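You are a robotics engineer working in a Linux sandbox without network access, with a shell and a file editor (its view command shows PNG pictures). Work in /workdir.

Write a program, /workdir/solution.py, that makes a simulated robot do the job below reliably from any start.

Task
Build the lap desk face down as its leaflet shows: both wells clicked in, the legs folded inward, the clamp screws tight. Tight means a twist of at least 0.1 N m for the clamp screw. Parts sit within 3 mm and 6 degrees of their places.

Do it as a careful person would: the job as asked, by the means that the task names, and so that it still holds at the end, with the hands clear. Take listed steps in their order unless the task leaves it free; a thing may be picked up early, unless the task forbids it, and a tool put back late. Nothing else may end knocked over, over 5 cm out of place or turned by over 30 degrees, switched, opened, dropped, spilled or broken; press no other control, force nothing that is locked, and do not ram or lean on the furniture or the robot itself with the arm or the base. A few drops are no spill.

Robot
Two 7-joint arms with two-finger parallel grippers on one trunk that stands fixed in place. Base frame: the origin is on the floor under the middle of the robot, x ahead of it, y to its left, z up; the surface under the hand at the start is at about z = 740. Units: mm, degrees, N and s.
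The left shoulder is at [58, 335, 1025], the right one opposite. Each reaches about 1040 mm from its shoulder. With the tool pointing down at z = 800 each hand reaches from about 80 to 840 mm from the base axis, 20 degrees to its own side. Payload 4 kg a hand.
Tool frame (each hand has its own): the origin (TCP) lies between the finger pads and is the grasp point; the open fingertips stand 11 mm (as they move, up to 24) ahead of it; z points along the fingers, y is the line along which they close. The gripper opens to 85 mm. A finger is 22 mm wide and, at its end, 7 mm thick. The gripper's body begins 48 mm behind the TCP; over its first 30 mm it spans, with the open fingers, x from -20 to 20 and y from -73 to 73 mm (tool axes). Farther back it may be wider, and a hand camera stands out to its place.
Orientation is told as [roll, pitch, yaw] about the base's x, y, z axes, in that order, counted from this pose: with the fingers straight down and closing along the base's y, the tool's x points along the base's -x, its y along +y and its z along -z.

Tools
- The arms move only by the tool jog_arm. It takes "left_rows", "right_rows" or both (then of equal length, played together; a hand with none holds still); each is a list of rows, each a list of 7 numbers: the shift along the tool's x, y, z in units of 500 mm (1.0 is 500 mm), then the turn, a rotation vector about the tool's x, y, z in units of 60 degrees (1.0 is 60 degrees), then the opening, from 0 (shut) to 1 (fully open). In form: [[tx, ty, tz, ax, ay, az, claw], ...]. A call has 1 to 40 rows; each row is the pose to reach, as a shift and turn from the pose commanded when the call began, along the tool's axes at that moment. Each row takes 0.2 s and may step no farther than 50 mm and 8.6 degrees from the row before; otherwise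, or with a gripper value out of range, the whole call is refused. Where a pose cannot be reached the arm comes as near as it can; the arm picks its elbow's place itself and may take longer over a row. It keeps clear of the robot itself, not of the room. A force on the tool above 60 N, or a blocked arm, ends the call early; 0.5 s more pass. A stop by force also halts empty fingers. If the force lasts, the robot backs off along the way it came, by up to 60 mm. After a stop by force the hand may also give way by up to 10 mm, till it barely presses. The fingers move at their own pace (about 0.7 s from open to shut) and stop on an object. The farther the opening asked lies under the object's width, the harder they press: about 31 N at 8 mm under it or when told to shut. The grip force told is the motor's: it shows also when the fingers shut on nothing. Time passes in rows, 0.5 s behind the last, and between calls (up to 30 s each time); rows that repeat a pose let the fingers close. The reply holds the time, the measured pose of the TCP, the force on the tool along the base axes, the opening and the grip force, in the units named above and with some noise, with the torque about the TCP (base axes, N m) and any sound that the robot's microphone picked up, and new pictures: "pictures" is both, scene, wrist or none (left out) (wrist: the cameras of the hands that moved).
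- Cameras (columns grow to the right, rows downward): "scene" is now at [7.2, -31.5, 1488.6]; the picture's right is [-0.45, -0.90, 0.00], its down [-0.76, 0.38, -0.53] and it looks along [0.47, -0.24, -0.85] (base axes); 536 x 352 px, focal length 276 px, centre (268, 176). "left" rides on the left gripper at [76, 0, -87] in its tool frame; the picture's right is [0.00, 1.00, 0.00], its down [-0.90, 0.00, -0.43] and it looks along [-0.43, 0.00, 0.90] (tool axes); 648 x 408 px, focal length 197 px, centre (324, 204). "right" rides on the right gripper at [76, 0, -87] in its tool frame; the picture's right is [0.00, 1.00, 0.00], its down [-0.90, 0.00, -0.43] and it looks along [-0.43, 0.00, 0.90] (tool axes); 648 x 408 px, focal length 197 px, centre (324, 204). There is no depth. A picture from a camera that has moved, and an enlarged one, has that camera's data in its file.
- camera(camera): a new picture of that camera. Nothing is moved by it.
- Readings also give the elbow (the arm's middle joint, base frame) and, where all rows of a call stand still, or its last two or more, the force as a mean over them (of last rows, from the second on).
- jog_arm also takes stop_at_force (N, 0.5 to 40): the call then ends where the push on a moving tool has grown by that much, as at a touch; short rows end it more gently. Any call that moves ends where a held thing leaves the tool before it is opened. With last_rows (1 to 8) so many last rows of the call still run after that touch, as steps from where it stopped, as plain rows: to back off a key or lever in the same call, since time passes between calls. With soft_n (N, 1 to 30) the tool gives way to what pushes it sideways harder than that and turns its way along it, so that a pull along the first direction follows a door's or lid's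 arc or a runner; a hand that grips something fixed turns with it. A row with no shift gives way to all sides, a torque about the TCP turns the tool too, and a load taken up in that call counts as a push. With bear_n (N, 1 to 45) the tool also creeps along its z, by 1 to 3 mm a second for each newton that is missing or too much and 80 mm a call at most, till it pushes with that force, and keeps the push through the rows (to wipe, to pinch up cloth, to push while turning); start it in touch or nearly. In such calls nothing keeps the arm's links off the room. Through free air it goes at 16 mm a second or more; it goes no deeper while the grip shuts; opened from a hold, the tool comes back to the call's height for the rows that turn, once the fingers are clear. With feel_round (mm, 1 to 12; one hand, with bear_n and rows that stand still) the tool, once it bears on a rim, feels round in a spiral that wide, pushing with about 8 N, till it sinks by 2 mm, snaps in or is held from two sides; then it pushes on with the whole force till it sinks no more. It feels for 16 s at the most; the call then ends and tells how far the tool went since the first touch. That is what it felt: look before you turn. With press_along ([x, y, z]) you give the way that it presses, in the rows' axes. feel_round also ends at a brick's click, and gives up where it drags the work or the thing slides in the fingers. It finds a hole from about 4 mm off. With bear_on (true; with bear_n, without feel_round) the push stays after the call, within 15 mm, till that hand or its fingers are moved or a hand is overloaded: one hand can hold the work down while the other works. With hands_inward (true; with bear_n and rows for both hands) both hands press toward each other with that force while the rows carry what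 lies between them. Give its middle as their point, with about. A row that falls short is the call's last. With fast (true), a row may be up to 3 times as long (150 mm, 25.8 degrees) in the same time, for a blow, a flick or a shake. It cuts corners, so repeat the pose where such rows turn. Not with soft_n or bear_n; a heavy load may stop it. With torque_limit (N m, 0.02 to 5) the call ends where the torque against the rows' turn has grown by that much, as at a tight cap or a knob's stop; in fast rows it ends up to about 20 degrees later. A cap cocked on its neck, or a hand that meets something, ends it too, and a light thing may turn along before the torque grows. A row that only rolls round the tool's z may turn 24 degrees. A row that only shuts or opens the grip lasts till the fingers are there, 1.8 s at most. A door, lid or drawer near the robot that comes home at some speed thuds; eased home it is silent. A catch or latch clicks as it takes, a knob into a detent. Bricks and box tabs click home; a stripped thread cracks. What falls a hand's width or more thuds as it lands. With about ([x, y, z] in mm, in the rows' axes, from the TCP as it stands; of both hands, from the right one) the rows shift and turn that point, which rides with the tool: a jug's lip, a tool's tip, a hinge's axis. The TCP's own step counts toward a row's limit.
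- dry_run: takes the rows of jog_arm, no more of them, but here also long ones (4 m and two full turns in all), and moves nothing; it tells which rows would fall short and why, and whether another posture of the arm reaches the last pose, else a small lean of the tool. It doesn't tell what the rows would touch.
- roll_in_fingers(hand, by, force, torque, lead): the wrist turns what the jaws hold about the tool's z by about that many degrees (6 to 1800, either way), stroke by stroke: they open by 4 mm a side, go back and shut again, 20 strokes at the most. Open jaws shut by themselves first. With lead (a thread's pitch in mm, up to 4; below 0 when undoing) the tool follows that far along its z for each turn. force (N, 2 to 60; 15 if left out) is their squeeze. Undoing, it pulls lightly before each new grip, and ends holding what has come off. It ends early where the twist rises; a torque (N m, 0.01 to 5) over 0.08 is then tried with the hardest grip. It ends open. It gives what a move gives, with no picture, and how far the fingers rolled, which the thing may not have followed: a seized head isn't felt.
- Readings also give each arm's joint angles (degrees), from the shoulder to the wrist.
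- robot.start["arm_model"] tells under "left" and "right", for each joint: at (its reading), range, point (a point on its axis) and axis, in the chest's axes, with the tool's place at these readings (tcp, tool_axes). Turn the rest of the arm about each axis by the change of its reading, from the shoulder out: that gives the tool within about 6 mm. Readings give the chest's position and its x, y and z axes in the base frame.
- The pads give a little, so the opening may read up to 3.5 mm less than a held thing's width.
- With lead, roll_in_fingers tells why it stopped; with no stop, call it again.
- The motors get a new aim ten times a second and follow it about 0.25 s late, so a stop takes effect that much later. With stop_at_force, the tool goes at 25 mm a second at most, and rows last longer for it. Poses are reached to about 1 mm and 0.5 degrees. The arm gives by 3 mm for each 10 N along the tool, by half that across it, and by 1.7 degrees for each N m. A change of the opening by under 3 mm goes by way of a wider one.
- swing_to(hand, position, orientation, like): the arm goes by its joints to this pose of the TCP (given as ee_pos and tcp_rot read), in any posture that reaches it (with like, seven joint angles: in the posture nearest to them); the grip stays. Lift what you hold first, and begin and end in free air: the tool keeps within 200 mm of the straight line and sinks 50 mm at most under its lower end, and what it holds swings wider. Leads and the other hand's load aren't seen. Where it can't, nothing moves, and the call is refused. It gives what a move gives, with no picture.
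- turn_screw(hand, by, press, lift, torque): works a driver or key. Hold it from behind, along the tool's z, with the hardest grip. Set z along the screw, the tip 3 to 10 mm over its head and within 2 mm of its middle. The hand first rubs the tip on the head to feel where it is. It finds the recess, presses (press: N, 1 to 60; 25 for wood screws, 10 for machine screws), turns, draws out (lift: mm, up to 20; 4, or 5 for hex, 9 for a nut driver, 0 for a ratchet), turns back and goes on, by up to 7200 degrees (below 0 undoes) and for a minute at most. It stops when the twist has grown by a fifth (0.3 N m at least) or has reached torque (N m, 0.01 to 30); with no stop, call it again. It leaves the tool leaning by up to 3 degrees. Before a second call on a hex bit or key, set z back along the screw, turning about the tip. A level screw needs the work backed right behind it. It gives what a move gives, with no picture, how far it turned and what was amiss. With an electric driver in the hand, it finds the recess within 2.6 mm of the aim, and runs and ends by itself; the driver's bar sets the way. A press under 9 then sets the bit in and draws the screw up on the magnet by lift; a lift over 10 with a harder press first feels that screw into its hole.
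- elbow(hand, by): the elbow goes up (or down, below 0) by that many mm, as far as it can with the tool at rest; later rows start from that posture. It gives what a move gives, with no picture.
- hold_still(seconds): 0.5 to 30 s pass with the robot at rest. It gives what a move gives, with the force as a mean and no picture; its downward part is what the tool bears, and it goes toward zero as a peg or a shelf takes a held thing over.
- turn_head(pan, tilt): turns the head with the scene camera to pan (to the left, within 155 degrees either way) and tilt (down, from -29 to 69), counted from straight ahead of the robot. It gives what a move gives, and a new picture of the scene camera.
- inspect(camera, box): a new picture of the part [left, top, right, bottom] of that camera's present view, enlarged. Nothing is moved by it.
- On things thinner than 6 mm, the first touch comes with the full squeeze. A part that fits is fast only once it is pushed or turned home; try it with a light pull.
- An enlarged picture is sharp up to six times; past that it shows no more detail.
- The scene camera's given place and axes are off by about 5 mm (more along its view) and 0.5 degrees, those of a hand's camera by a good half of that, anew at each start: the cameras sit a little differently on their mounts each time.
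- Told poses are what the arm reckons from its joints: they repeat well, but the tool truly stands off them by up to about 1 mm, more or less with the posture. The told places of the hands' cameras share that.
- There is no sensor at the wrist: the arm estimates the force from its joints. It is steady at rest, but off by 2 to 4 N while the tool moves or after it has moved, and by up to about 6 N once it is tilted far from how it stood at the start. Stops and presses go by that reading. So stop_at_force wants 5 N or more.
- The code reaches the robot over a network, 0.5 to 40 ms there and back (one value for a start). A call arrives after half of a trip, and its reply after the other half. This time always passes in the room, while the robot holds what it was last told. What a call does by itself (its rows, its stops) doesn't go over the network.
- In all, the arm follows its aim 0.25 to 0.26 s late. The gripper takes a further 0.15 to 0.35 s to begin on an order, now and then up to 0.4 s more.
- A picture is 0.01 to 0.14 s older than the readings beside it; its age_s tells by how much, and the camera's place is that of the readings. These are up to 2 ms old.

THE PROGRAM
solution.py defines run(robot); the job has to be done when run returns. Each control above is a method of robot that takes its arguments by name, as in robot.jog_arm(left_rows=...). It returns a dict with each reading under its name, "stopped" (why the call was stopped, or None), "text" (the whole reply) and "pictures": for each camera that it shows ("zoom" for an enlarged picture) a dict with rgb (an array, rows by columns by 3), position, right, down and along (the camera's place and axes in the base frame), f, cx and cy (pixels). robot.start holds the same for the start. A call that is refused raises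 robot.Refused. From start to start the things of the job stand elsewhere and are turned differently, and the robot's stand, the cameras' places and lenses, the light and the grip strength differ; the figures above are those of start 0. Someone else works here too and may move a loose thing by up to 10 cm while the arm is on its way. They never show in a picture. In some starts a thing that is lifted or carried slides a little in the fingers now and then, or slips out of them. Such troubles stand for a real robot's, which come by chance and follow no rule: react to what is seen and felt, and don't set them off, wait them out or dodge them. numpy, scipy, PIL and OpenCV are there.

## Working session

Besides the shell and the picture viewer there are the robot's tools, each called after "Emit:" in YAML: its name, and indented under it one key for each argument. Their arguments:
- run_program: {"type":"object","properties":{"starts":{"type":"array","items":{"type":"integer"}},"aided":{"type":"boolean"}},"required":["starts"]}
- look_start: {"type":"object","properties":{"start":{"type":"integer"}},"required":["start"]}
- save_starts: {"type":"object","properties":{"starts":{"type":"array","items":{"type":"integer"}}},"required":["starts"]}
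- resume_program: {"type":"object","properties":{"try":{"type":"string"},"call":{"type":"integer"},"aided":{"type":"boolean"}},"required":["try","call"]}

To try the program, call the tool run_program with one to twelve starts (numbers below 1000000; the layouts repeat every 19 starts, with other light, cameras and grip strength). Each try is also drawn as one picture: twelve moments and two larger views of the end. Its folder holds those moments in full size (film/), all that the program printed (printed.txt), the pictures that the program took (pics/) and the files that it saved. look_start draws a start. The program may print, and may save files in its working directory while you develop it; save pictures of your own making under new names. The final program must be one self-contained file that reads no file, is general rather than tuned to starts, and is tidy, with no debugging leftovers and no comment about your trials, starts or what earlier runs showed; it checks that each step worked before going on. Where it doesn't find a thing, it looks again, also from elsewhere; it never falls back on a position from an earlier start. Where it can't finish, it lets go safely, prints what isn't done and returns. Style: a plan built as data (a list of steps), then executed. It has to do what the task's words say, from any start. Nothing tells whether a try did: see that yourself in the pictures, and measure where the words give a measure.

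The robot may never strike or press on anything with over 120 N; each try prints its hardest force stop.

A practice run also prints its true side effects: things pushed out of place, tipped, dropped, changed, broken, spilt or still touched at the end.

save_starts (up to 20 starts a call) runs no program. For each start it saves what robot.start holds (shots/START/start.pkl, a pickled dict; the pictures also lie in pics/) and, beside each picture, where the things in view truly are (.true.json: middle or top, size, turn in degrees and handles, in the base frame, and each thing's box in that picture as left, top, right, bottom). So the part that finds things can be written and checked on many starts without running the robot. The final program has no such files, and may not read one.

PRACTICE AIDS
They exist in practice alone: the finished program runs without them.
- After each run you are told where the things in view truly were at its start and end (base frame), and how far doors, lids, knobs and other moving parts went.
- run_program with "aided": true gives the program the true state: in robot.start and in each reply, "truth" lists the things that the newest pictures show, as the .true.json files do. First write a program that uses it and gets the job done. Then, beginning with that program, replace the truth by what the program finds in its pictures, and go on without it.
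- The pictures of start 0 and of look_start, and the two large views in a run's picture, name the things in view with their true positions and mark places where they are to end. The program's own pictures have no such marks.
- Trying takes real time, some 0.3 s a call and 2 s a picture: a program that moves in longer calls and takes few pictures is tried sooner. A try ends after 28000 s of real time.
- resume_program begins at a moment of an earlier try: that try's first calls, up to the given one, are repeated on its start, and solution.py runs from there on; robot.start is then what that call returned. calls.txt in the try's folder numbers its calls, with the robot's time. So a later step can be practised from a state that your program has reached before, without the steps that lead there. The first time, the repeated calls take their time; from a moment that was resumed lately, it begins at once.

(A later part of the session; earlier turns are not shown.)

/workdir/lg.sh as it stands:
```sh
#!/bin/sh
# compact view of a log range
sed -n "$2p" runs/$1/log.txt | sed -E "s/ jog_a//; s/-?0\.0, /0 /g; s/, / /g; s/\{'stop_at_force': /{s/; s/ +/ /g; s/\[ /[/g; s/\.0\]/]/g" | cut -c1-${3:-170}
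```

Emit:
run_program:
  starts: [3,7,10,11,12,13,14,16,17,18]
  aided: true

```text
start 3: the program ran to its end; ended at 1205 s after 640 calls; force stops 0; side effects: none; picture: runs/032_start3/film.png
truly, at the start (base frame, mm): desk board middle [388.0, -45.0, 755.0], turned -95.0 degrees; folding leg middle [378.0, -321.0, 745.0], turned -88.0 degrees; folding leg middle [600.0, -388.0, 745.0], turned -136.0 degrees; leg clamp middle [552.0, 67.0, 744.0], turned -37.0 degrees; leg clamp middle [704.0, -116.0, 744.0], turned -155.0 degrees; leg clamp middle [691.0, -240.0, 744.0], turned 106.0 degrees; leg clamp middle [479.0, 226.0, 744.0], turned 164.0 degrees; clamp screw middle [659.0, -59.0, 751.0], turned -45.0 degrees; clamp screw middle [535.0, 128.0, 751.0], turned 50.0 degrees; clamp screw middle [617.0, -161.0, 751.0], turned -71.0 degrees; clamp screw middle [553.0, 202.0, 751.0], turned 69.0 degrees; pen well middle [564.0, -205.0, 753.0], turned 84.0 degrees; crayon well middle [603.0, -111.0, 752.0], turned -101.0 degrees; bangle middle [575.0, 300.0, 747.0], turned 130.0 degrees; bangle middle [570.0, 395.0, 747.0], turned -150.0 degrees; bangle middle [670.0, 300.0, 747.0], turned -173.0 degrees
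truly, at the end (base frame, mm): desk board middle [386.0, -42.0, 755.0], turned -95.0 degrees; folding leg middle [393.0, 38.0, 757.0], turned -95.0 degrees; folding leg middle [379.0, -122.0, 757.0], turned 85.0 degrees; leg clamp middle [450.0, 92.0, 767.0], turned 86.0 degrees; leg clamp middle [321.0, -177.0, 767.0], turned 85.0 degrees; leg clamp middle [425.0, -186.0, 767.0], turned 85.0 degrees; leg clamp middle [347.0, 101.0, 767.0], turned -95.0 degrees; clamp screw middle [452.0, 105.0, 765.0], turned -155.0 degrees; clamp screw middle [527.0, 130.0, 744.0], turned 75.0 degrees; clamp screw middle [321.0, -189.0, 765.0], turned 180.0 degrees; clamp screw middle [348.0, 114.0, 765.0], turned -42.0 degrees; pen well middle [379.0, -120.0, 757.0], turned -11.0 degrees; crayon well middle [393.0, 35.0, 756.0], turned 85.0 degrees; bangle middle [570.0, 395.0, 747.0], turned -150.0 degrees; bangle middle [575.0, 300.0, 747.0], turned 130.0 degrees
put in screw 1: dropped on purpose
put in screw 4: something is in the way of the screw
put in screw 4: the screw is not where it was
put in screw 4: the right hand did not get there: stopped in row 9 (right hand): the arm was blocked (upper arm on something outside); the commanded pose is now the measured one
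put in screw 4: no screw is in sight and within reach
Not done: put in screw 4, tighten screw 4
sim 1205 real 1784 cpu 50

start 7: the program ran to its end; ended at 265 s after 133 calls; force stops 0; side effects: ld leg0 is still touched; picture: runs/032_start7/film.png
truly, at the start (base frame, mm): desk board middle [344.0, -26.0, 755.0], turned -91.0 degrees; folding leg middle [334.0, -359.0, 745.0], turned -162.0 degrees; folding leg middle [549.0, -385.0, 745.0], turned -45.0 degrees; leg clamp middle [517.0, 91.0, 744.0], turned 9.0 degrees; leg clamp middle [512.0, -13.0, 744.0], turned 132.0 degrees; leg clamp middle [644.0, 176.0, 744.0], turned 2.0 degrees; leg clamp middle [587.0, -211.0, 744.0], turned -19.0 degrees; clamp screw middle [467.0, 235.0, 751.0], turned -81.0 degrees; clamp screw middle [647.0, -136.0, 751.0], turned -36.0 degrees; clamp screw middle [530.0, 187.0, 751.0], turned -162.0 degrees; clamp screw middle [493.0, 32.0, 751.0], turned -52.0 degrees; pen well middle [510.0, -230.0, 753.0], turned -81.0 degrees; crayon well middle [541.0, -124.0, 752.0], turned -89.0 degrees; bangle middle [525.0, 300.0, 747.0], turned 130.0 degrees; lap desk leaflet middle [803.0, -183.0, 873.0], turned -83.0 degrees; bangle middle [620.0, 300.0, 747.0], turned -173.0 degrees
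truly, at the end (base frame, mm): desk board middle [344.0, -26.0, 755.0], turned -91.0 degrees; folding leg middle [318.0, 57.0, 772.0], turned -90.0 degrees; folding leg middle [549.0, -385.0, 745.0], turned -45.0 degrees; leg clamp middle [517.0, 91.0, 744.0], turned 9.0 degrees; leg clamp middle [512.0, -13.0, 744.0], turned 132.0 degrees; leg clamp middle [644.0, 176.0, 744.0], turned 2.0 degrees; leg clamp middle [587.0, -211.0, 744.0], turned -19.0 degrees; clamp screw middle [467.0, 235.0, 751.0], turned -81.0 degrees; clamp screw middle [647.0, -136.0, 751.0], turned -36.0 degrees; clamp screw middle [493.0, 32.0, 751.0], turned -52.0 degrees; pen well middle [342.0, -104.0, 757.0], turned -172.0 degrees; crayon well middle [345.0, 52.0, 756.0], turned 89.0 degrees; screw holder middle [570.0, 50.0, 746.0], turned -90.0 degrees; bangle middle [525.0, 300.0, 747.0], turned 130.0 degrees; assembly screwdriver middle [640.0, 10.0, 755.0], turned -90.0 degrees; bangle middle [520.0, 395.0, 747.0], turned -150.0 degrees
fit leg 1: the leg sits badly in the fingers
fit leg 1: the leg sits badly in the fingers
fit leg 1: the leg sits badly in the fingers
fit leg 1: there is no free spot for the leg
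 1321, in g
    try: r = f(self, *a, **k)
             ~^^^^^^^^^^^^^^^
  File "solution.py", line 1210, in leave
    self.set_down()
    ~~~~~~~~~~~~~^^
  File "solution.py", line 1321, in g
    try: r = f(self, *a, **k)
             ~^^^^^^^^^^^^^^^
  File "solution.py", line 1067, in set_down
    arm, load, goal = self.arm, self.arm.load, self.free_spot(seat)
                                               ~~~~~~~~~~~~~~^^^^^^
  File "solution.py", line 1321, in g
    try: r = f(self, *a, **k)
             ~^^^^^^^^^^^^^^^
  File "solution.py", line 1063, in free_spot
    raise Trouble(f"there is no free spot for the {load.kind.name}")
<run_path>.Trouble: there is no free spot for the leg

sim 265 real 269 cpu 37

start 10: the program ran to its end; ended at 1398 s after 806 calls; force stops 0; side effects: none; picture: runs/032_start10/film.png
truly, at the start (base frame, mm): desk board middle [341.0, -81.0, 755.0], turned -87.0 degrees; folding leg middle [334.0, -364.0, 745.0], turned 105.0 degrees; folding leg middle [567.0, -397.0, 745.0], turned 92.0 degrees; leg clamp middle [514.0, -10.0, 744.0], turned 172.0 degrees; leg clamp middle [566.0, 204.0, 744.0], turned 137.0 degrees; leg clamp middle [495.0, 57.0, 744.0], turned -57.0 degrees; leg clamp middle [524.0, -132.0, 744.0], turned 96.0 degrees; clamp screw middle [449.0, 194.0, 751.0], turned -36.0 degrees; clamp screw middle [483.0, 120.0, 751.0], turned -122.0 degrees; clamp screw middle [355.0, 176.0, 751.0], turned -64.0 degrees; clamp screw middle [523.0, 110.0, 751.0], turned 162.0 degrees; pen well middle [533.0, -255.0, 753.0], turned 24.0 degrees; crayon well middle [620.0, -163.0, 752.0], turned -103.0 degrees; screw holder middle [570.0, 50.0, 746.0], turned -90.0 degrees; bangle middle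 [525.0, 300.0, 747.0], turned 130.0 degrees; bangle middle [620.0, 300.0, 747.0], turned -173.0 degrees
truly, at the end (base frame, mm): desk board middle [344.0, -74.0, 755.0], turned -88.0 degrees; folding leg middle [341.0, 6.0, 757.0], turned -88.0 degrees; folding leg middle [347.0, -155.0, 757.0], turned 92.0 degrees; leg clamp middle [401.0, -212.0, 767.0], turned 92.0 degrees; leg clamp middle [287.0, 64.0, 767.0], turned -89.0 degrees; leg clamp middle [391.0, 68.0, 767.0], turned 92.0 degrees; leg clamp middle [297.0, -216.0, 767.0], turned -89.0 degrees; clamp screw middle [297.0, -229.0, 765.0], turned 21.0 degrees; clamp screw middle [401.0, -225.0, 765.0], turned 53.0 degrees; pen well middle [346.0, -152.0, 757.0], turned -66.0 degrees; crayon well middle [341.0, 4.0, 756.0], turned 92.0 degrees; bangle middle [520.0, 395.0, 747.0], turned -150.0 degrees; bangle middle [525.0, 300.0, 747.0], turned 130.0 degrees
put in screw 1: dropped on purpose
put in screw 4: dropped on purpose
sim 1398 real 1993 cpu 46

start 11: the program ran to its end; ended at 1200 s after 677 calls; force stops 0; side effects: none; picture: runs/032_start11/film.png
truly, at the start (base frame, mm): desk board middle [407.0, -133.0, 755.0], turned -87.0 degrees; folding leg middle [369.0, -411.0, 745.0], turned -95.0 degrees; folding leg middle [590.0, -421.0, 745.0], turned -63.0 degrees; leg clamp middle [450.0, 102.0, 744.0], turned -166.0 degrees; leg clamp middle [667.0, -262.0, 744.0], turned 107.0 degrees; leg clamp middle [657.0, -103.0, 744.0], turned -159.0 degrees; leg clamp middle [597.0, -111.0, 744.0], turned 173.0 degrees; clamp screw middle [579.0, 133.0, 751.0], turned -155.0 degrees; clamp screw middle [513.0, 149.0, 751.0], turned -172.0 degrees; pen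 well middle [586.0, -262.0, 753.0], turned -138.0 degrees; crayon well middle [619.0, -165.0, 752.0], turned -96.0 degrees; bangle middle [575.0, 250.0, 747.0], turned 130.0 degrees; screw holder middle [620.0, 0.0, 746.0], turned -90.0 degrees; bangle middle [570.0, 345.0, 747.0], turned -150.0 degrees; bangle middle [670.0, 250.0, 747.0], turned -173.0 degrees; assembly screwdriver middle [719.0, 13.0, 755.0], turned -88.0 degrees
truly, at the end (base frame, mm): desk board middle [403.0, -133.0, 755.0], turned -89.0 degrees; folding leg middle [405.0, -213.0, 757.0], turned 91.0 degrees; folding leg middle [402.0, -53.0, 757.0], turned -89.0 degrees; leg clamp middle [451.0, 8.0, 767.0], turned 91.0 degrees; leg clamp middle [355.0, -274.0, 767.0], turned 91.0 degrees; leg clamp middle [347.0, 6.0, 767.0], turned 90.0 degrees; leg clamp middle [459.0, -271.0, 767.0], turned 89.0 degrees; clamp screw middle [347.0, 18.0, 765.0], turned 15.0 degrees; clamp screw middle [459.0, -284.0, 765.0], turned 99.0 degrees; clamp screw middle [451.0, 21.0, 765.0], turned 96.0 degrees; clamp screw middle [474.0, -1.0, 761.0], turned 164.0 degrees; pen well middle [405.0, -211.0, 757.0], turned 133.0 degrees; crayon well middle [401.0, -55.0, 756.0], turned 92.0 degrees; bangle middle [570.0, 345.0, 747.0], turned -150.0 degrees
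fit leg 1: the leg slipped out of the fingers
put in screw 1: dropped on purpose
put in screw 4: dropped on purpose
put in screw 4: the screw is not where it was
put in screw 4: the fingers did not get the screw
put in screw 4: the screw is not where it was
Not done: put in screw 4, tighten screw 4
sim 1200 real 1773 cpu 59

start 12: the program ran to its end; ended at 1129 s after 650 calls; force stops 0; side effects: none; picture: runs/032_start12/film.png
truly, at the start (base frame, mm): desk board middle [345.0, -69.0, 755.0], turned -87.0 degrees; folding leg middle [321.0, -355.0, 745.0], turned -84.0 degrees; folding leg middle [542.0, -359.0, 745.0], turned -104.0 degrees; leg clamp middle [411.0, 146.0, 744.0], turned -162.0 degrees; leg clamp middle [649.0, -190.0, 744.0], turned 87.0 degrees; leg clamp middle [512.0, -39.0, 744.0], turned -35.0 degrees; leg clamp middle [520.0, -107.0, 744.0], turned -46.0 degrees; clamp screw middle [598.0, -53.0, 751.0], turned -99.0 degrees; clamp screw middle [455.0, 203.0, 751.0], turned 41.0 degrees; clamp screw middle [489.0, 139.0, 751.0], turned 64.0 degrees; clamp screw middle [498.0, 77.0, 751.0], turned -88.0 degrees; pen well middle [520.0, -205.0, 753.0], turned 111.0 degrees; crayon well middle [604.0, -127.0, 752.0], turned -84.0 degrees; lap desk leaflet middle [789.0, -183.0, 873.0], turned -94.0 degrees; bangle middle [525.0, 300.0, 747.0], turned 130.0 degrees; screw holder middle [570.0, 50.0, 746.0], turned -90.0 degrees
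truly, at the end (base frame, mm): desk board middle [341.0, -73.0, 755.0], turned -88.0 degrees; folding leg middle [338.0, 7.0, 757.0], turned -88.0 degrees; folding leg middle [344.0, -153.0, 757.0], turned 92.0 degrees; leg clamp middle [388.0, 68.0, 767.0], turned 92.0 degrees; leg clamp middle [294.0, -214.0, 767.0], turned 92.0 degrees; leg clamp middle [284.0, 65.0, 767.0], turned 91.0 degrees; leg clamp middle [397.0, -211.0, 767.0], turned -90.0 degrees; clamp screw middle [485.0, -76.0, 744.0], turned -133.0 degrees; pen well middle [343.0, -151.0, 757.0], turned 24.0 degrees; crayon well middle [338.0, 5.0, 756.0], turned 92.0 degrees; bangle middle [520.0, 395.0, 747.0], turned -150.0 degrees; bangle middle [525.0, 300.0, 747.0], turned 130.0 degrees
put in screw 1: dropped on purpose
put in screw 4: dropped on purpose
put in screw 4: the screw is not where it was
put in screw 4: the right hand did not get there: stopped in row 8 (right hand): the arm was blocked (upper arm on something outside); the commanded pose is now the measured one
put in screw 4: the right hand did not get there: stopped in row 8 (right hand): the arm was blocked (upper arm on something outside); the commanded pose is now the measured one
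Not done: put in screw 4, tighten screw 4
sim 1129 real 1718 cpu 53

start 13: the program ran to its end; ended at 1400 s after 753 calls; force stops 0; side effects: none; picture: runs/032_start13/film.png
truly, at the start (base frame, mm): desk board middle [339.0, -55.0, 755.0], turned -90.0 degrees; folding leg middle [318.0, -370.0, 745.0], turned -101.0 degrees; folding leg middle [517.0, -372.0, 745.0], turned 173.0 degrees; leg clamp middle [503.0, -22.0, 744.0], turned 15.0 degrees; leg clamp middle [531.0, -156.0, 744.0], turned -167.0 degrees; leg clamp middle [396.0, 234.0, 744.0], turned 36.0 degrees; leg clamp middle [456.0, 205.0, 744.0], turned 58.0 degrees; clamp screw middle [502.0, 31.0, 751.0], turned 142.0 degrees; clamp screw middle [385.0, 191.0, 751.0], turned -164.0 degrees; clamp screw middle [548.0, -67.0, 751.0], turned -81.0 degrees; clamp screw middle [626.0, -285.0, 751.0], turned 88.0 degrees; pen well middle [532.0, -226.0, 753.0], turned 90.0 degrees; crayon well middle [627.0, -170.0, 752.0], turned -44.0 degrees; screw holder middle [570.0, 50.0, 746.0], turned -90.0 degrees; bangle middle [525.0, 300.0, 747.0], turned 130.0 degrees; bangle middle [620.0, 300.0, 747.0], turned -173.0 degrees
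truly, at the end (base frame, mm): desk board middle [335.0, -55.0, 755.0], turned -90.0 degrees; folding leg middle [334.0, -136.0, 757.0], turned 90.0 degrees; folding leg middle [335.0, 24.0, 757.0], turned -90.0 degrees; leg clamp middle [282.0, -195.0, 767.0], turned 88.0 degrees; leg clamp middle [386.0, -195.0, 767.0], turned 90.0 degrees; leg clamp middle [283.0, 85.0, 767.0], turned -91.0 degrees; leg clamp middle [387.0, 84.0, 767.0], turned -89.0 degrees; clamp screw middle [283.0, 98.0, 765.0], turned 35.0 degrees; clamp screw middle [463.0, -155.0, 744.0], turned -3.0 degrees; clamp screw middle [282.0, -208.0, 765.0], turned 99.0 degrees; pen well middle [334.0, -133.0, 757.0], turned 4.0 degrees; crayon well middle [335.0, 23.0, 756.0], turned 90.0 degrees; bangle middle [520.0, 395.0, 747.0], turned -150.0 degrees; bangle middle [525.0, 300.0, 747.0], turned 130.0 degrees
put in screw 1: dropped on purpose
put in screw 4: dropped on purpose
put in screw 4: the screw is not where it was
put in screw 4: the screw is not where it was
put in screw 4: the screw is not where it was
Not done: put in screw 4, tighten screw 4
sim 1400 real 1876 cpu 56

start 14: the program ran to its end; ended at 1315 s after 689 calls; force stops 0; side effects: none; picture: runs/032_start14/film.png
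truly, at the start (base frame, mm): desk board middle [445.0, 45.0, 755.0], turned -86.0 degrees; folding leg middle [400.0, -349.0, 745.0], turned -91.0 degrees; folding leg middle [607.0, -345.0, 745.0], turned -100.0 degrees; leg clamp middle [602.0, 164.0, 744.0], turned 178.0 degrees; leg clamp middle [507.0, -187.0, 744.0], turned 158.0 degrees; leg clamp middle [446.0, -196.0, 744.0], turned -99.0 degrees; leg clamp middle [587.0, -226.0, 744.0], turned -111.0 degrees; clamp screw middle [591.0, 127.0, 751.0], turned 39.0 degrees; clamp screw middle [618.0, -168.0, 751.0], turned -17.0 degrees; clamp screw middle [683.0, 140.0, 751.0], turned -57.0 degrees; clamp screw middle [652.0, -172.0, 751.0], turned 167.0 degrees; pen well middle [643.0, -92.0, 753.0], turned -112.0 degrees; crayon well middle [740.0, -179.0, 752.0], turned 155.0 degrees; bangle middle [625.0, 300.0, 747.0], turned 130.0 degrees; screw holder middle [670.0, 50.0, 746.0], turned -90.0 degrees; bangle middle [720.0, 300.0, 747.0], turned -173.0 degrees
truly, at the end (base frame, mm): desk board middle [439.0, 45.0, 755.0], turned -87.0 degrees; folding leg middle [435.0, 125.0, 757.0], turned -87.0 degrees; folding leg middle [443.0, -36.0, 757.0], turned 93.0 degrees; leg clamp middle [484.0, 187.0, 767.0], turned -86.0 degrees; leg clamp middle [381.0, 182.0, 767.0], turned -87.0 degrees; leg clamp middle [497.0, -92.0, 767.0], turned 92.0 degrees; leg clamp middle [393.0, -97.0, 767.0], turned 93.0 degrees; clamp screw middle [575.0, 127.0, 744.0], turned 30.0 degrees; clamp screw middle [380.0, 195.0, 765.0], turned -123.0 degrees; clamp screw middle [484.0, 200.0, 765.0], turned -162.0 degrees; pen well middle [442.0, -33.0, 757.0], turned 160.0 degrees; crayon well middle [435.0,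 123.0, 756.0], turned -87.0 degrees
put in screw 1: dropped on purpose
put in screw 4: the screw is not where it was
put in screw 4: the screw is not where it was
put in screw 4: the screw is not where it was
put in screw 4: the screw is not where it was
Not done: put in screw 4, tighten screw 4
sim 1315 real 1824 cpu 51

start 16: the program ran to its end; ended at 1355 s after 773 calls; force stops 0; side effects: none; picture: runs/032_start16/film.png
truly, at the start (base frame, mm): desk board middle [403.0, 4.0, 755.0], turned 92.0 degrees; folding leg middle [369.0, -372.0, 745.0], turned 20.0 degrees; folding leg middle [592.0, -368.0, 745.0], turned 12.0 degrees; leg clamp middle [580.0, -70.0, 744.0], turned 59.0 degrees; leg clamp middle [655.0, 200.0, 744.0], turned -175.0 degrees; leg clamp middle [492.0, -223.0, 744.0], turned -61.0 degrees; leg clamp middle [565.0, 67.0, 744.0], turned -178.0 degrees; clamp screw middle [556.0, -191.0, 751.0], turned 123.0 degrees; clamp screw middle [638.0, 163.0, 751.0], turned -146.0 degrees; clamp screw middle [715.0, -128.0, 751.0], turned 133.0 degrees; clamp screw middle [574.0, 16.0, 751.0], turned 74.0 degrees; pen well middle [637.0, -192.0, 753.0], turned 170.0 degrees; crayon well middle [378.0, -209.0, 752.0], turned 91.0 degrees; bangle middle [575.0, 300.0, 747.0], turned 130.0 degrees; bangle middle [670.0, 300.0, 747.0], turned -173.0 degrees; screw holder middle [620.0, 50.0, 746.0], turned -90.0 degrees
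truly, at the end (base frame, mm): desk board middle [399.0, 1.0, 755.0], turned 90.0 degrees; folding leg middle [400.0, -79.0, 757.0], turned 90.0 degrees; folding leg middle [399.0, 81.0, 757.0], turned -90.0 degrees; leg clamp middle [452.0, -139.0, 767.0], turned 88.0 degrees; leg clamp middle [450.0, 141.0, 767.0], turned -90.0 degrees; leg clamp middle [348.0, -139.0, 767.0], turned -88.0 degrees; leg clamp middle [347.0, 140.0, 767.0], turned -89.0 degrees; clamp screw middle [452.0, -152.0, 765.0], turned -169.0 degrees; clamp screw middle [348.0, -152.0, 765.0], turned -111.0 degrees; pen well middle [399.0, 79.0, 757.0], turned -100.0 degrees; crayon well middle [400.0, -77.0, 756.0], turned 90.0 degrees; bangle middle [570.0, 395.0, 747.0], turned -150.0 degrees; bangle middle [575.0, 300.0, 747.0], turned 130.0 degrees
put in screw 1: dropped on purpose
put in screw 4: dropped on purpose
sim 1355 real 1947 cpu 43

start 17: the program ran to its end; ended at 1271 s after 699 calls; force stops 0; side effects: none; picture: runs/032_start17/film.png
truly, at the start (base frame, mm): desk board middle [344.0, 25.0, 755.0], turned 85.0 degrees; folding leg middle [308.0, -345.0, 745.0], turned -84.0 degrees; folding leg middle [582.0, -330.0, 745.0], turned -110.0 degrees; leg clamp middle [514.0, 102.0, 744.0], turned 26.0 degrees; leg clamp middle [513.0, 37.0, 744.0], turned 9.0 degrees; leg clamp middle [683.0, -109.0, 744.0], turned -108.0 degrees; leg clamp middle [625.0, -202.0, 744.0], turned -172.0 degrees; clamp screw middle [492.0, -144.0, 751.0], turned 8.0 degrees; clamp screw middle [633.0, 177.0, 751.0], turned -124.0 degrees; clamp screw middle [511.0, -117.0, 751.0], turned 177.0 degrees; clamp screw middle [515.0, -85.0, 751.0], turned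 -45.0 degrees; pen well middle [340.0, -209.0, 753.0], turned -179.0 degrees; crayon well middle [437.0, -200.0, 752.0], turned 85.0 degrees; screw holder middle [570.0, 50.0, 746.0], turned -90.0 degrees; assembly screwdriver middle [659.0, 34.0, 755.0], turned -92.0 degrees; bangle middle [525.0, 300.0, 747.0], turned 130.0 degrees
truly, at the end (base frame, mm): desk board middle [345.0, 25.0, 755.0], turned 84.0 degrees; folding leg middle [353.0, 104.0, 757.0], turned -96.0 degrees; folding leg middle [336.0, -55.0, 757.0], turned 84.0 degrees; leg clamp middle [308.0, 169.0, 767.0], turned 85.0 degrees; leg clamp middle [412.0, 158.0, 767.0], turned 83.0 degrees; leg clamp middle [279.0, -108.0, 767.0], turned -97.0 degrees; leg clamp middle [381.0, -119.0, 767.0], turned -96.0 degrees; clamp screw middle [277.0, -121.0, 765.0], turned 129.0 degrees; pen well middle [354.0, 102.0, 757.0], turned -96.0 degrees; crayon well middle [337.0, -53.0, 756.0], turned 84.0 degrees; bangle middle [520.0, 395.0, 747.0], turned -150.0 degrees; bangle middle [525.0, 300.0, 747.0], turned 130.0 degrees
put in screw 1: the fingers did not get the screw
put in screw 1: dropped on purpose
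put in screw 4: dropped on purpose
put in screw 4: the fingers did not get the screw
put in screw 4: the right hand did not get there: stopped in row 9 (right hand): the arm was blocked (upper arm on something outside); the commanded pose is now the measured one
put in screw 4: the right hand did not get there: stopped in row 9 (right hand): the arm was blocked (upper arm on something outside); the commanded pose is now the measured one
Not done: put in screw 4, tighten screw 4
sim 1271 real 1833 cpu 55

start 18: the program ran to its end; ended at 1195 s after 664 calls; force stops 0; side effects: none; picture: runs/032_start18/film.png
truly, at the start (base frame, mm): desk board middle [394.0, -80.0, 755.0], turned -91.0 degrees; folding leg middle [354.0, -419.0, 745.0], turned -177.0 degrees; folding leg middle [566.0, -420.0, 745.0], turned 117.0 degrees; leg clamp middle [552.0, 133.0, 744.0], turned 55.0 degrees; leg clamp middle [547.0, -84.0, 744.0], turned 124.0 degrees; leg clamp middle [724.0, 117.0, 744.0], turned 68.0 degrees; leg clamp middle [559.0, -250.0, 744.0], turned 129.0 degrees; clamp screw middle [581.0, -20.0, 751.0], turned -13.0 degrees; clamp screw middle [539.0, -31.0, 751.0], turned 125.0 degrees; clamp screw middle [592.0, -85.0, 751.0], turned -68.0 degrees; pen well middle [656.0, -261.0, 753.0], turned 173.0 degrees; crayon well middle [593.0, -160.0, 752.0], turned -85.0 degrees; bangle middle [575.0, 250.0, 747.0], turned 130.0 degrees; screw holder middle [620.0, 0.0, 746.0], turned -90.0 degrees; bangle middle [670.0, 250.0, 747.0], turned -173.0 degrees; bangle middle [570.0, 345.0, 747.0], turned -150.0 degrees
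truly, at the end (base frame, mm): desk board middle [391.0, -80.0, 755.0], turned -91.0 degrees; folding leg middle [390.0, -160.0, 757.0], turned 89.0 degrees; folding leg middle [393.0, 0.0, 757.0], turned -91.0 degrees; leg clamp middle [342.0, 61.0, 767.0], turned -90.0 degrees; leg clamp middle [446.0, 58.0, 767.0], turned -91.0 degrees; leg clamp middle [336.0, -219.0, 767.0], turned -92.0 degrees; leg clamp middle [441.0, -221.0, 767.0], turned 89.0 degrees; clamp screw middle [578.0, -33.0, 744.0], turned -19.0 degrees; pen well middle [390.0, -158.0, 757.0], turned 82.0 degrees; crayon well middle [393.0, -2.0, 756.0], turned 89.0 degrees; bangle middle [570.0, 345.0, 747.0], turned -150.0 degrees
put in screw 1: dropped on purpose
put in screw 4: the screw is not where it was
put in screw 4: the right hand did not get there: stopped in row 9 (right hand): the arm was blocked (upper arm on something outside); the commanded pose is now the measured one
put in screw 4: the right hand did not get there: stopped in row 9 (right hand): the arm was blocked (upper arm on something outside); the commanded pose is now the measured one
put in screw 4: the screw is not where it was
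Not done: put in screw 4, tighten screw 4
sim 1195 real 1676 cpu 53
```

```bash
cd /workdir && cat > ev.sh <<'E'
#!/bin/sh
# events of a run from a pattern on
awk "/$2/{f=1} f" runs/$1/log.txt | grep -E "${4:-SEE .* see_lo|chose|DROP|!! fit|loose \[|inserted|set_down|== tighten|blocked}" | sed -E "s/^ *[0-9.]+ //; s/, / /g; s/ +/ /g; s/\[ /[/g; s/(\.[0-9])[0-9]/\1/g; s/ -?0\. -?0\. \]/]/g; s/ d\[[^]]*\]//; s/SEE //; s/see_//; s/'//g" | cut -c1-150 | head -${3:-30}
E
chmod +x ev.sh; ./ev.sh 032_start3 "== fit screw 4" 22; echo; ./ev.sh 032_start14 "== fit screw 4" 12; echo;  ./ev.sh 032_start13 "== fit screw 4" 40
```

```text
#596 chose right [523.6 126.8 740. 177.6] [504.0 127.6 763.9 177.6 54. 0. ] 24.6
#601 135 loose screw s0.2 mid[514.8 130.3 750.3] ypr[177.6] TRUE [527 130 744] y75 t80
#601 136 loose LYING s0.6 mid[526.3 129.3 745.5] ypr[174.5] TRUE [527 130 744] y75 t80
#603 !! fit something is in the way of the screw
#614 loose [(LYING 524 127 740 177 0.4)]
#614 chose right [523.7 126.6 740. 177.3] [518.4 126.8 766.6 177.3] 17.6
#618 137 loose screw s0.3 mid[530.0 128.2 750.3] ypr[177.3] TRUE [527 130 744] y75 t80
#618 138 loose LYING s0.3 mid[530.4 128.2 745.5] ypr[178.9] TRUE [527 130 744] y75 t80
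#618 !! fit the screw is not where it was
#627 loose [(LYING 713 -51 740 -98 np.float64(0.3))]
#627 chose right [713.0 -51.4 740. -98.] [710.2 -70.8 763.9 -98. 54. 0. ] 24.6
#629 r jog_a 10x[6.8 48.1 0.0 0.0 54.0 -0.0 24.0] p[707.1 -68.3 810.1] r[0.1 50.4 -97.6] F[-0.8 -1.9 1.4] T-0.2 g24.3/0.1 q3,7=-36.4,99.9 ey-429 the r
#629 !! pick the right hand did not get there: stopped in row 9 (right hand): the arm was blocked (upper arm on something outside); the commanded pose
#629 !! fit the right hand did not get there: stopped in row 9 (right hand): the arm was blocked (upper arm on something outside); the commanded pose 
#640 loose [(LYING 717 -52 740 96 np.float64(0.3))]
#640 !! fit no screw is in sight and within reach

#636 chose left [734.2 -73.8 740. 100.4] [732.7 -66.0 767.2 100.4 20. 0. ] 24.6
#643 138 loose screw s0.1 mid[732.6 -77.5 750.3] ypr[100.4] TRUE [497 -105 765] y63 t0
#643 139 loose LYING s0.3 mid[731.3 -79.5 745.5] ypr[-95.4] TRUE [497 -105 765] y63 t0
#643 !! fit the screw is not where it was
#653 loose [(LYING 574 124 740 161 np.float64(0.3))]
#653 chose right [573.9 123.6 740. 161.4] [555.3 129.8 763.9 161.4 54. 0. ] 17.6
#657 140 loose screw s0.3 mid[575.2 126.3 750.3] ypr[161.4] TRUE [575 127 744] y30 t80
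#657 141 loose LYING s0.3 mid[575.6 125.4 745.5] ypr[152.8] TRUE [575 127 744] y30 t80
#657 !! fit the screw is not where it was
#668 loose [(screw 482 157 752 0 np.float64(0.2))]
#668 chose right [482.0 156.5 752. -0.2] [482.0 156.5 790.6 -105.2] 24.6
#672 142 loose screw s0.1 mid[491.1 170.3 762.3] ypr[-0.2] TRUE [484 200 765] y-162 t0

#667 chose right [378.1 184.2 740. -115.3] [375.8 179.4 766.6 -115.3] 24.6
#672 150 loose screw s0.3 mid[380.1 188.9 750.3] ypr[-115.3] TRUE [378 184 744] y164 t80
#672 151 loose LYING s0.5 mid[379.5 184.1 745.5] ypr[-115.8] TRUE [378 184 744] y164 t80
#676 == set_down screw 4
#682 chose left [507.9 -75. 740. -150.] [490.8 -84.8 763.9 -150. 54. 0. ] 24.6
#697 155 loose screw s0.2 mid[508.8 -74.3 750.3] ypr[-150. 0. 0.] TRUE [508 -75 744] y131 t80
#697 156 loose LYING s0.5 mid[507.9 -74.7 745.5] ypr[-149.0] TRUE [508 -75 744] y131 t80
#706 DROP [455. -127.6 809.2]
#707 !! fit dropped on purpose
#718 loose [(LYING 696 300 740 -76 0.2)]
#718 chose left [696.4 300.1 740. -76.2] [697.7 295.0 766.6 103.7] 17.6
#722 157 loose screw s0.1 mid[699.3 313.2 750.3] ypr[-76.2] TRUE [283 98 765] y35 t0
#722 158 loose LYING s0.1 mid[697.2 307.5 745.5] ypr[-51.3] TRUE [283 98 765] y35 t0
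#722 !! fit the screw is not where it was
#732 loose [(LYING 462 -155 740 71 np.float64(0.4))]
#732 chose left [461.8 -154.6 740. 70.9] [468.3 -136.1 763.9 70.9 54. 0. ] 17.6
#735 159 loose screw s0.1 mid[465.1 -143.3 750.3] ypr[70.9] TRUE [463 -155 744] y-3 t80
#735 160 loose LYING s0.3 mid[462.9 -154.7 745.5] ypr[78.0] TRUE [463 -155 744] y-3 t80
#735 !! fit the screw is not where it was
#746 loose [(LYING 462 -155 740 71 np.float64(0.2))]
#746 chose left [462.1 -154.7 740. 71.3] [468.3 -136.1 763.9 71.3 54. 0. ] 17.6
#749 161 loose screw s0.2 mid[465.5 -145.9 750.3] ypr[71.3] TRUE [463 -155 744] y-3 t80
#749 162 loose LYING s0.2 mid[463.4 -155.8 745.5] ypr[82.1] TRUE [463 -155 744] y-3 t80
#749 !! fit the screw is not where it was
```

```bash
cd /workdir && n=$(grep -n "== fit leg 1" runs/032_start7/log.txt | head -1| cut -d: -f1); ./lg.sh 032_start7 "$((n+7)),$((n+22))" 170;  n=$(grep -n "== fit leg 1" runs/032_start11/log.txt | head -1| cut -d: -f1); ./lg.sh 032_start11 "$((n+10)),$((n+14))" 230; ./ev.sh 032_start11 "== fit leg 1" 9
```

```text
 140.3 #65 SEE 016 see_loose leg s0.73 mid[333.85 -358.49 744.61] ypr[-161.57 0. 0. ] d[0.22 -2.84 -0.39] TRUE [334 -359 745] y-162 t0
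 141.4 #66 r 2x[2.6 0.7 10.4 0 0 -0.2 24] p[390.2 -339.6 801.7] r[-0.2 -0.2 108.2] F[0 0.6 0.9] T0.06 g23.7/0.0 q3,7=1.2,-67.7 ey-340
 143.9 #67 r 10x[0 0 36.0 0 0 0 24] {s7} p[390.9 -339.3 765.1] r[-0.2 -0.2 108.2] F[0.7 -1.0 0.6] T0.13 g23.7/0.0 q3,7=1.0,-67.1 ey-341
 145.5 #68 r 2x[0 0 0 0 0 0 0] p[391.0 -339.3 765.2] r[-0.2 -0.2 108.2] F[2.2 0.4 0.5] T-0.16 g9.9/39.8 q3,7=1.0,-67.1 ey-341
 147.2 #69 r 6x[0 0 -58.0 0 0 0 0] p[390.4 -339.7 823.4] r[-0.3 -0.1 108.2] F[0.5 1.1 -2.9] T0.13 g9.9/39.4 q3,7=2.1,-67.4 ey-337
 147.2 #69 == insert leg 1 
 148.4 #70 r 3x[-5.6 -1.9 0 0 0 0 0] p[390.4 -333.7 823.5] r[0 -0.2 108.3] F[0.6 -0.5 -1.8] T0.06 g9.9/39.6 q3,7=2.2,-68.4 ey-333
 151.6 #71 r swing p[345.3 114.7 823.1] r[-0.1 0.1 178.9] F[0.9 -0.5 -0.3] T0.01 g9.9/39.5 q3,7=-0.9,-59.0 ey-94
 152.7 #72 r 3x[0 0 0 0.2 -0.2 0 0] p[345.6 114.5 823.9] r[-0.2 -0.4 178.9] F[1.9 -0.9 -1.4] T-0.01 g9.9/40.1 q3,7=-1.2,-58.6 ey-95
 152.7 #73 SEE 017 see_load leg s0.48 mid[342.52 54.65 803.22] ypr[-90.96 0. -0.2 ] d[-2.24 0.05 -0.09] TRUE [314 55 804] y-91 t0
 152.7 #73 SEE 018 see_load leg s0.45 mid[342.36 54.75 803.03] ypr[-90.88 -0.23 -0.24] d[-2.4 0.16 -0.28] TRUE [314 55 804] y-91 t0
 152.7 #73 load [-1.77 59.99 25.48 -90.14 -0.2 -0.2 ]
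 152.7 #74 SEE 019 see_board board s0.98 mid[343.4 -25.63 745.9 ] ypr[-90.9 -0.01 -0.01] d[-0.21 0.28 -0.1 ] TRUE [344 -26 755] y-91 t0
 154.1 #75 r 2x[2.0 -0.2 9.9 0 0 -0.1 0] p[347.7 114.2 814] r[-0.1 -0.4 178.9] F[-1.5 0.2 -1.2] T0.19 g9.9/39.7 q3,7=-1.2,-58.4 ey-92
 155.4 #76 r 4x[0.1 0 14.0 0 0 0 0] {s7} p[347.4 114.1 798.9] r[-0.1 -0.4 178.9] F[0.9 -2.1 -1.2] T0.07 g9.9/40.2 q3,7=-1.1,-58.4 ey-85
 158.0 #77 r 18x[0.1 0.1 26.0 0 0 0 0] {s7} p[348.0 114.9 791.3] r[-0.2 0.1 179] F[0.7 -0.3 0.8] T0.2 g9.9/39.4 q3,7=-0.8,-58.6 ey-82 stopped in row 10 (right hand): the 
 128.1 #67 r 2x[0 0 0 0 0 0 0] p[373.9 -350.8 765.7] r[-0.1 0.1 175.4] F[1.3 -1.2 0.2] T0.21 g10.0/38.7 q3,7=0.7,1.1 ey-350
 130.1 #68 r 6x[0 0 -58.0 0 0 0 0] p[373.4 -351.0 821] r[0 0.1 175.4] F[1.3 -1.1 -0.3] T0.07 g0.0/31.4 q3,7=1.2,0.7 ey-345 stopped in row 6 (right hand): the held thing left the tool; the commanded pose is now the measured one
 130.1 #68 !! pick the leg slipped out of the fingers
 130.1 #68 !! fit the leg slipped out of the fingers
 130.1 #68 == look_over_table
#60 chose right [367.6 -407.0 740. -94.6] [372.4 -347.2 765.8 175.3] 24
#64 016 loose leg s0.8 mid[369.2 -410.9 744.6] ypr[-94.5] TRUE [369 -411 745] y-95 t0
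#68 !! fit the leg slipped out of the fingers
#77 loose [(leg 589 -417 740 -63 0.2) (leg 367 -415 740 -94 0.2) (clamp 449 102 740 14 0.9) (clamp 597 -110 740 174 0.8) (clamp 668 -261 740 108 0.8) 
#77 chose right [589.1 -417.0 740. -63.2] [562.2 -363.4 765.8 -153.2] 24
#81 017 loose leg s0.7 mid[589.8 -421.2 744.7] ypr[-63.0] TRUE [590 -421 745] y-63 t0
#88 018 load leg s0.8 mid[402.7 -53.3 802.6 ] ypr[-86.4 0.1 0.1 ] TRUE [402 -53 803] y-87 t0
#88 019 load leg s0.8 mid[402.7 -53.2 802.2] ypr[-86.5 -0.2 -0.0] TRUE [402 -53 803] y-87 t0
#92 inserted True
```

```bash
cd /workdir && ls && wc -l src/*.py && cat mk.sh
```

```text
__pycache__
dev
e1.py
ed.py
ev.sh
lg.sh
lib.py
mk.sh
mont.py
pics
runs
shots
solution.py
src
st.py
st2.py
st3.py
st4.py
start0
t.py
t2.py
t3.py
t4.py
t5.py
t6.py
t7.py
v
   96 src/a_geom.py
   83 src/b_parts.py
  236 src/c_vision.py
  173 src/d_arm.py
  138 src/e_survey.py
   85 src/f_plan.py
  402 src/g_steps.py
   43 src/h_run.py
   88 src/z_debug.py
 1344 total
#!/bin/sh
# ./mk.sh -> with debug; ./mk.sh final -> without
cd /workdir; cat src/[a-y]_*.py > solution.py
[ "$1" = final ] || cat src/z_debug.py $1 >> solution.py
python3 -m py_compile solution.py && wc -l solution.py
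```

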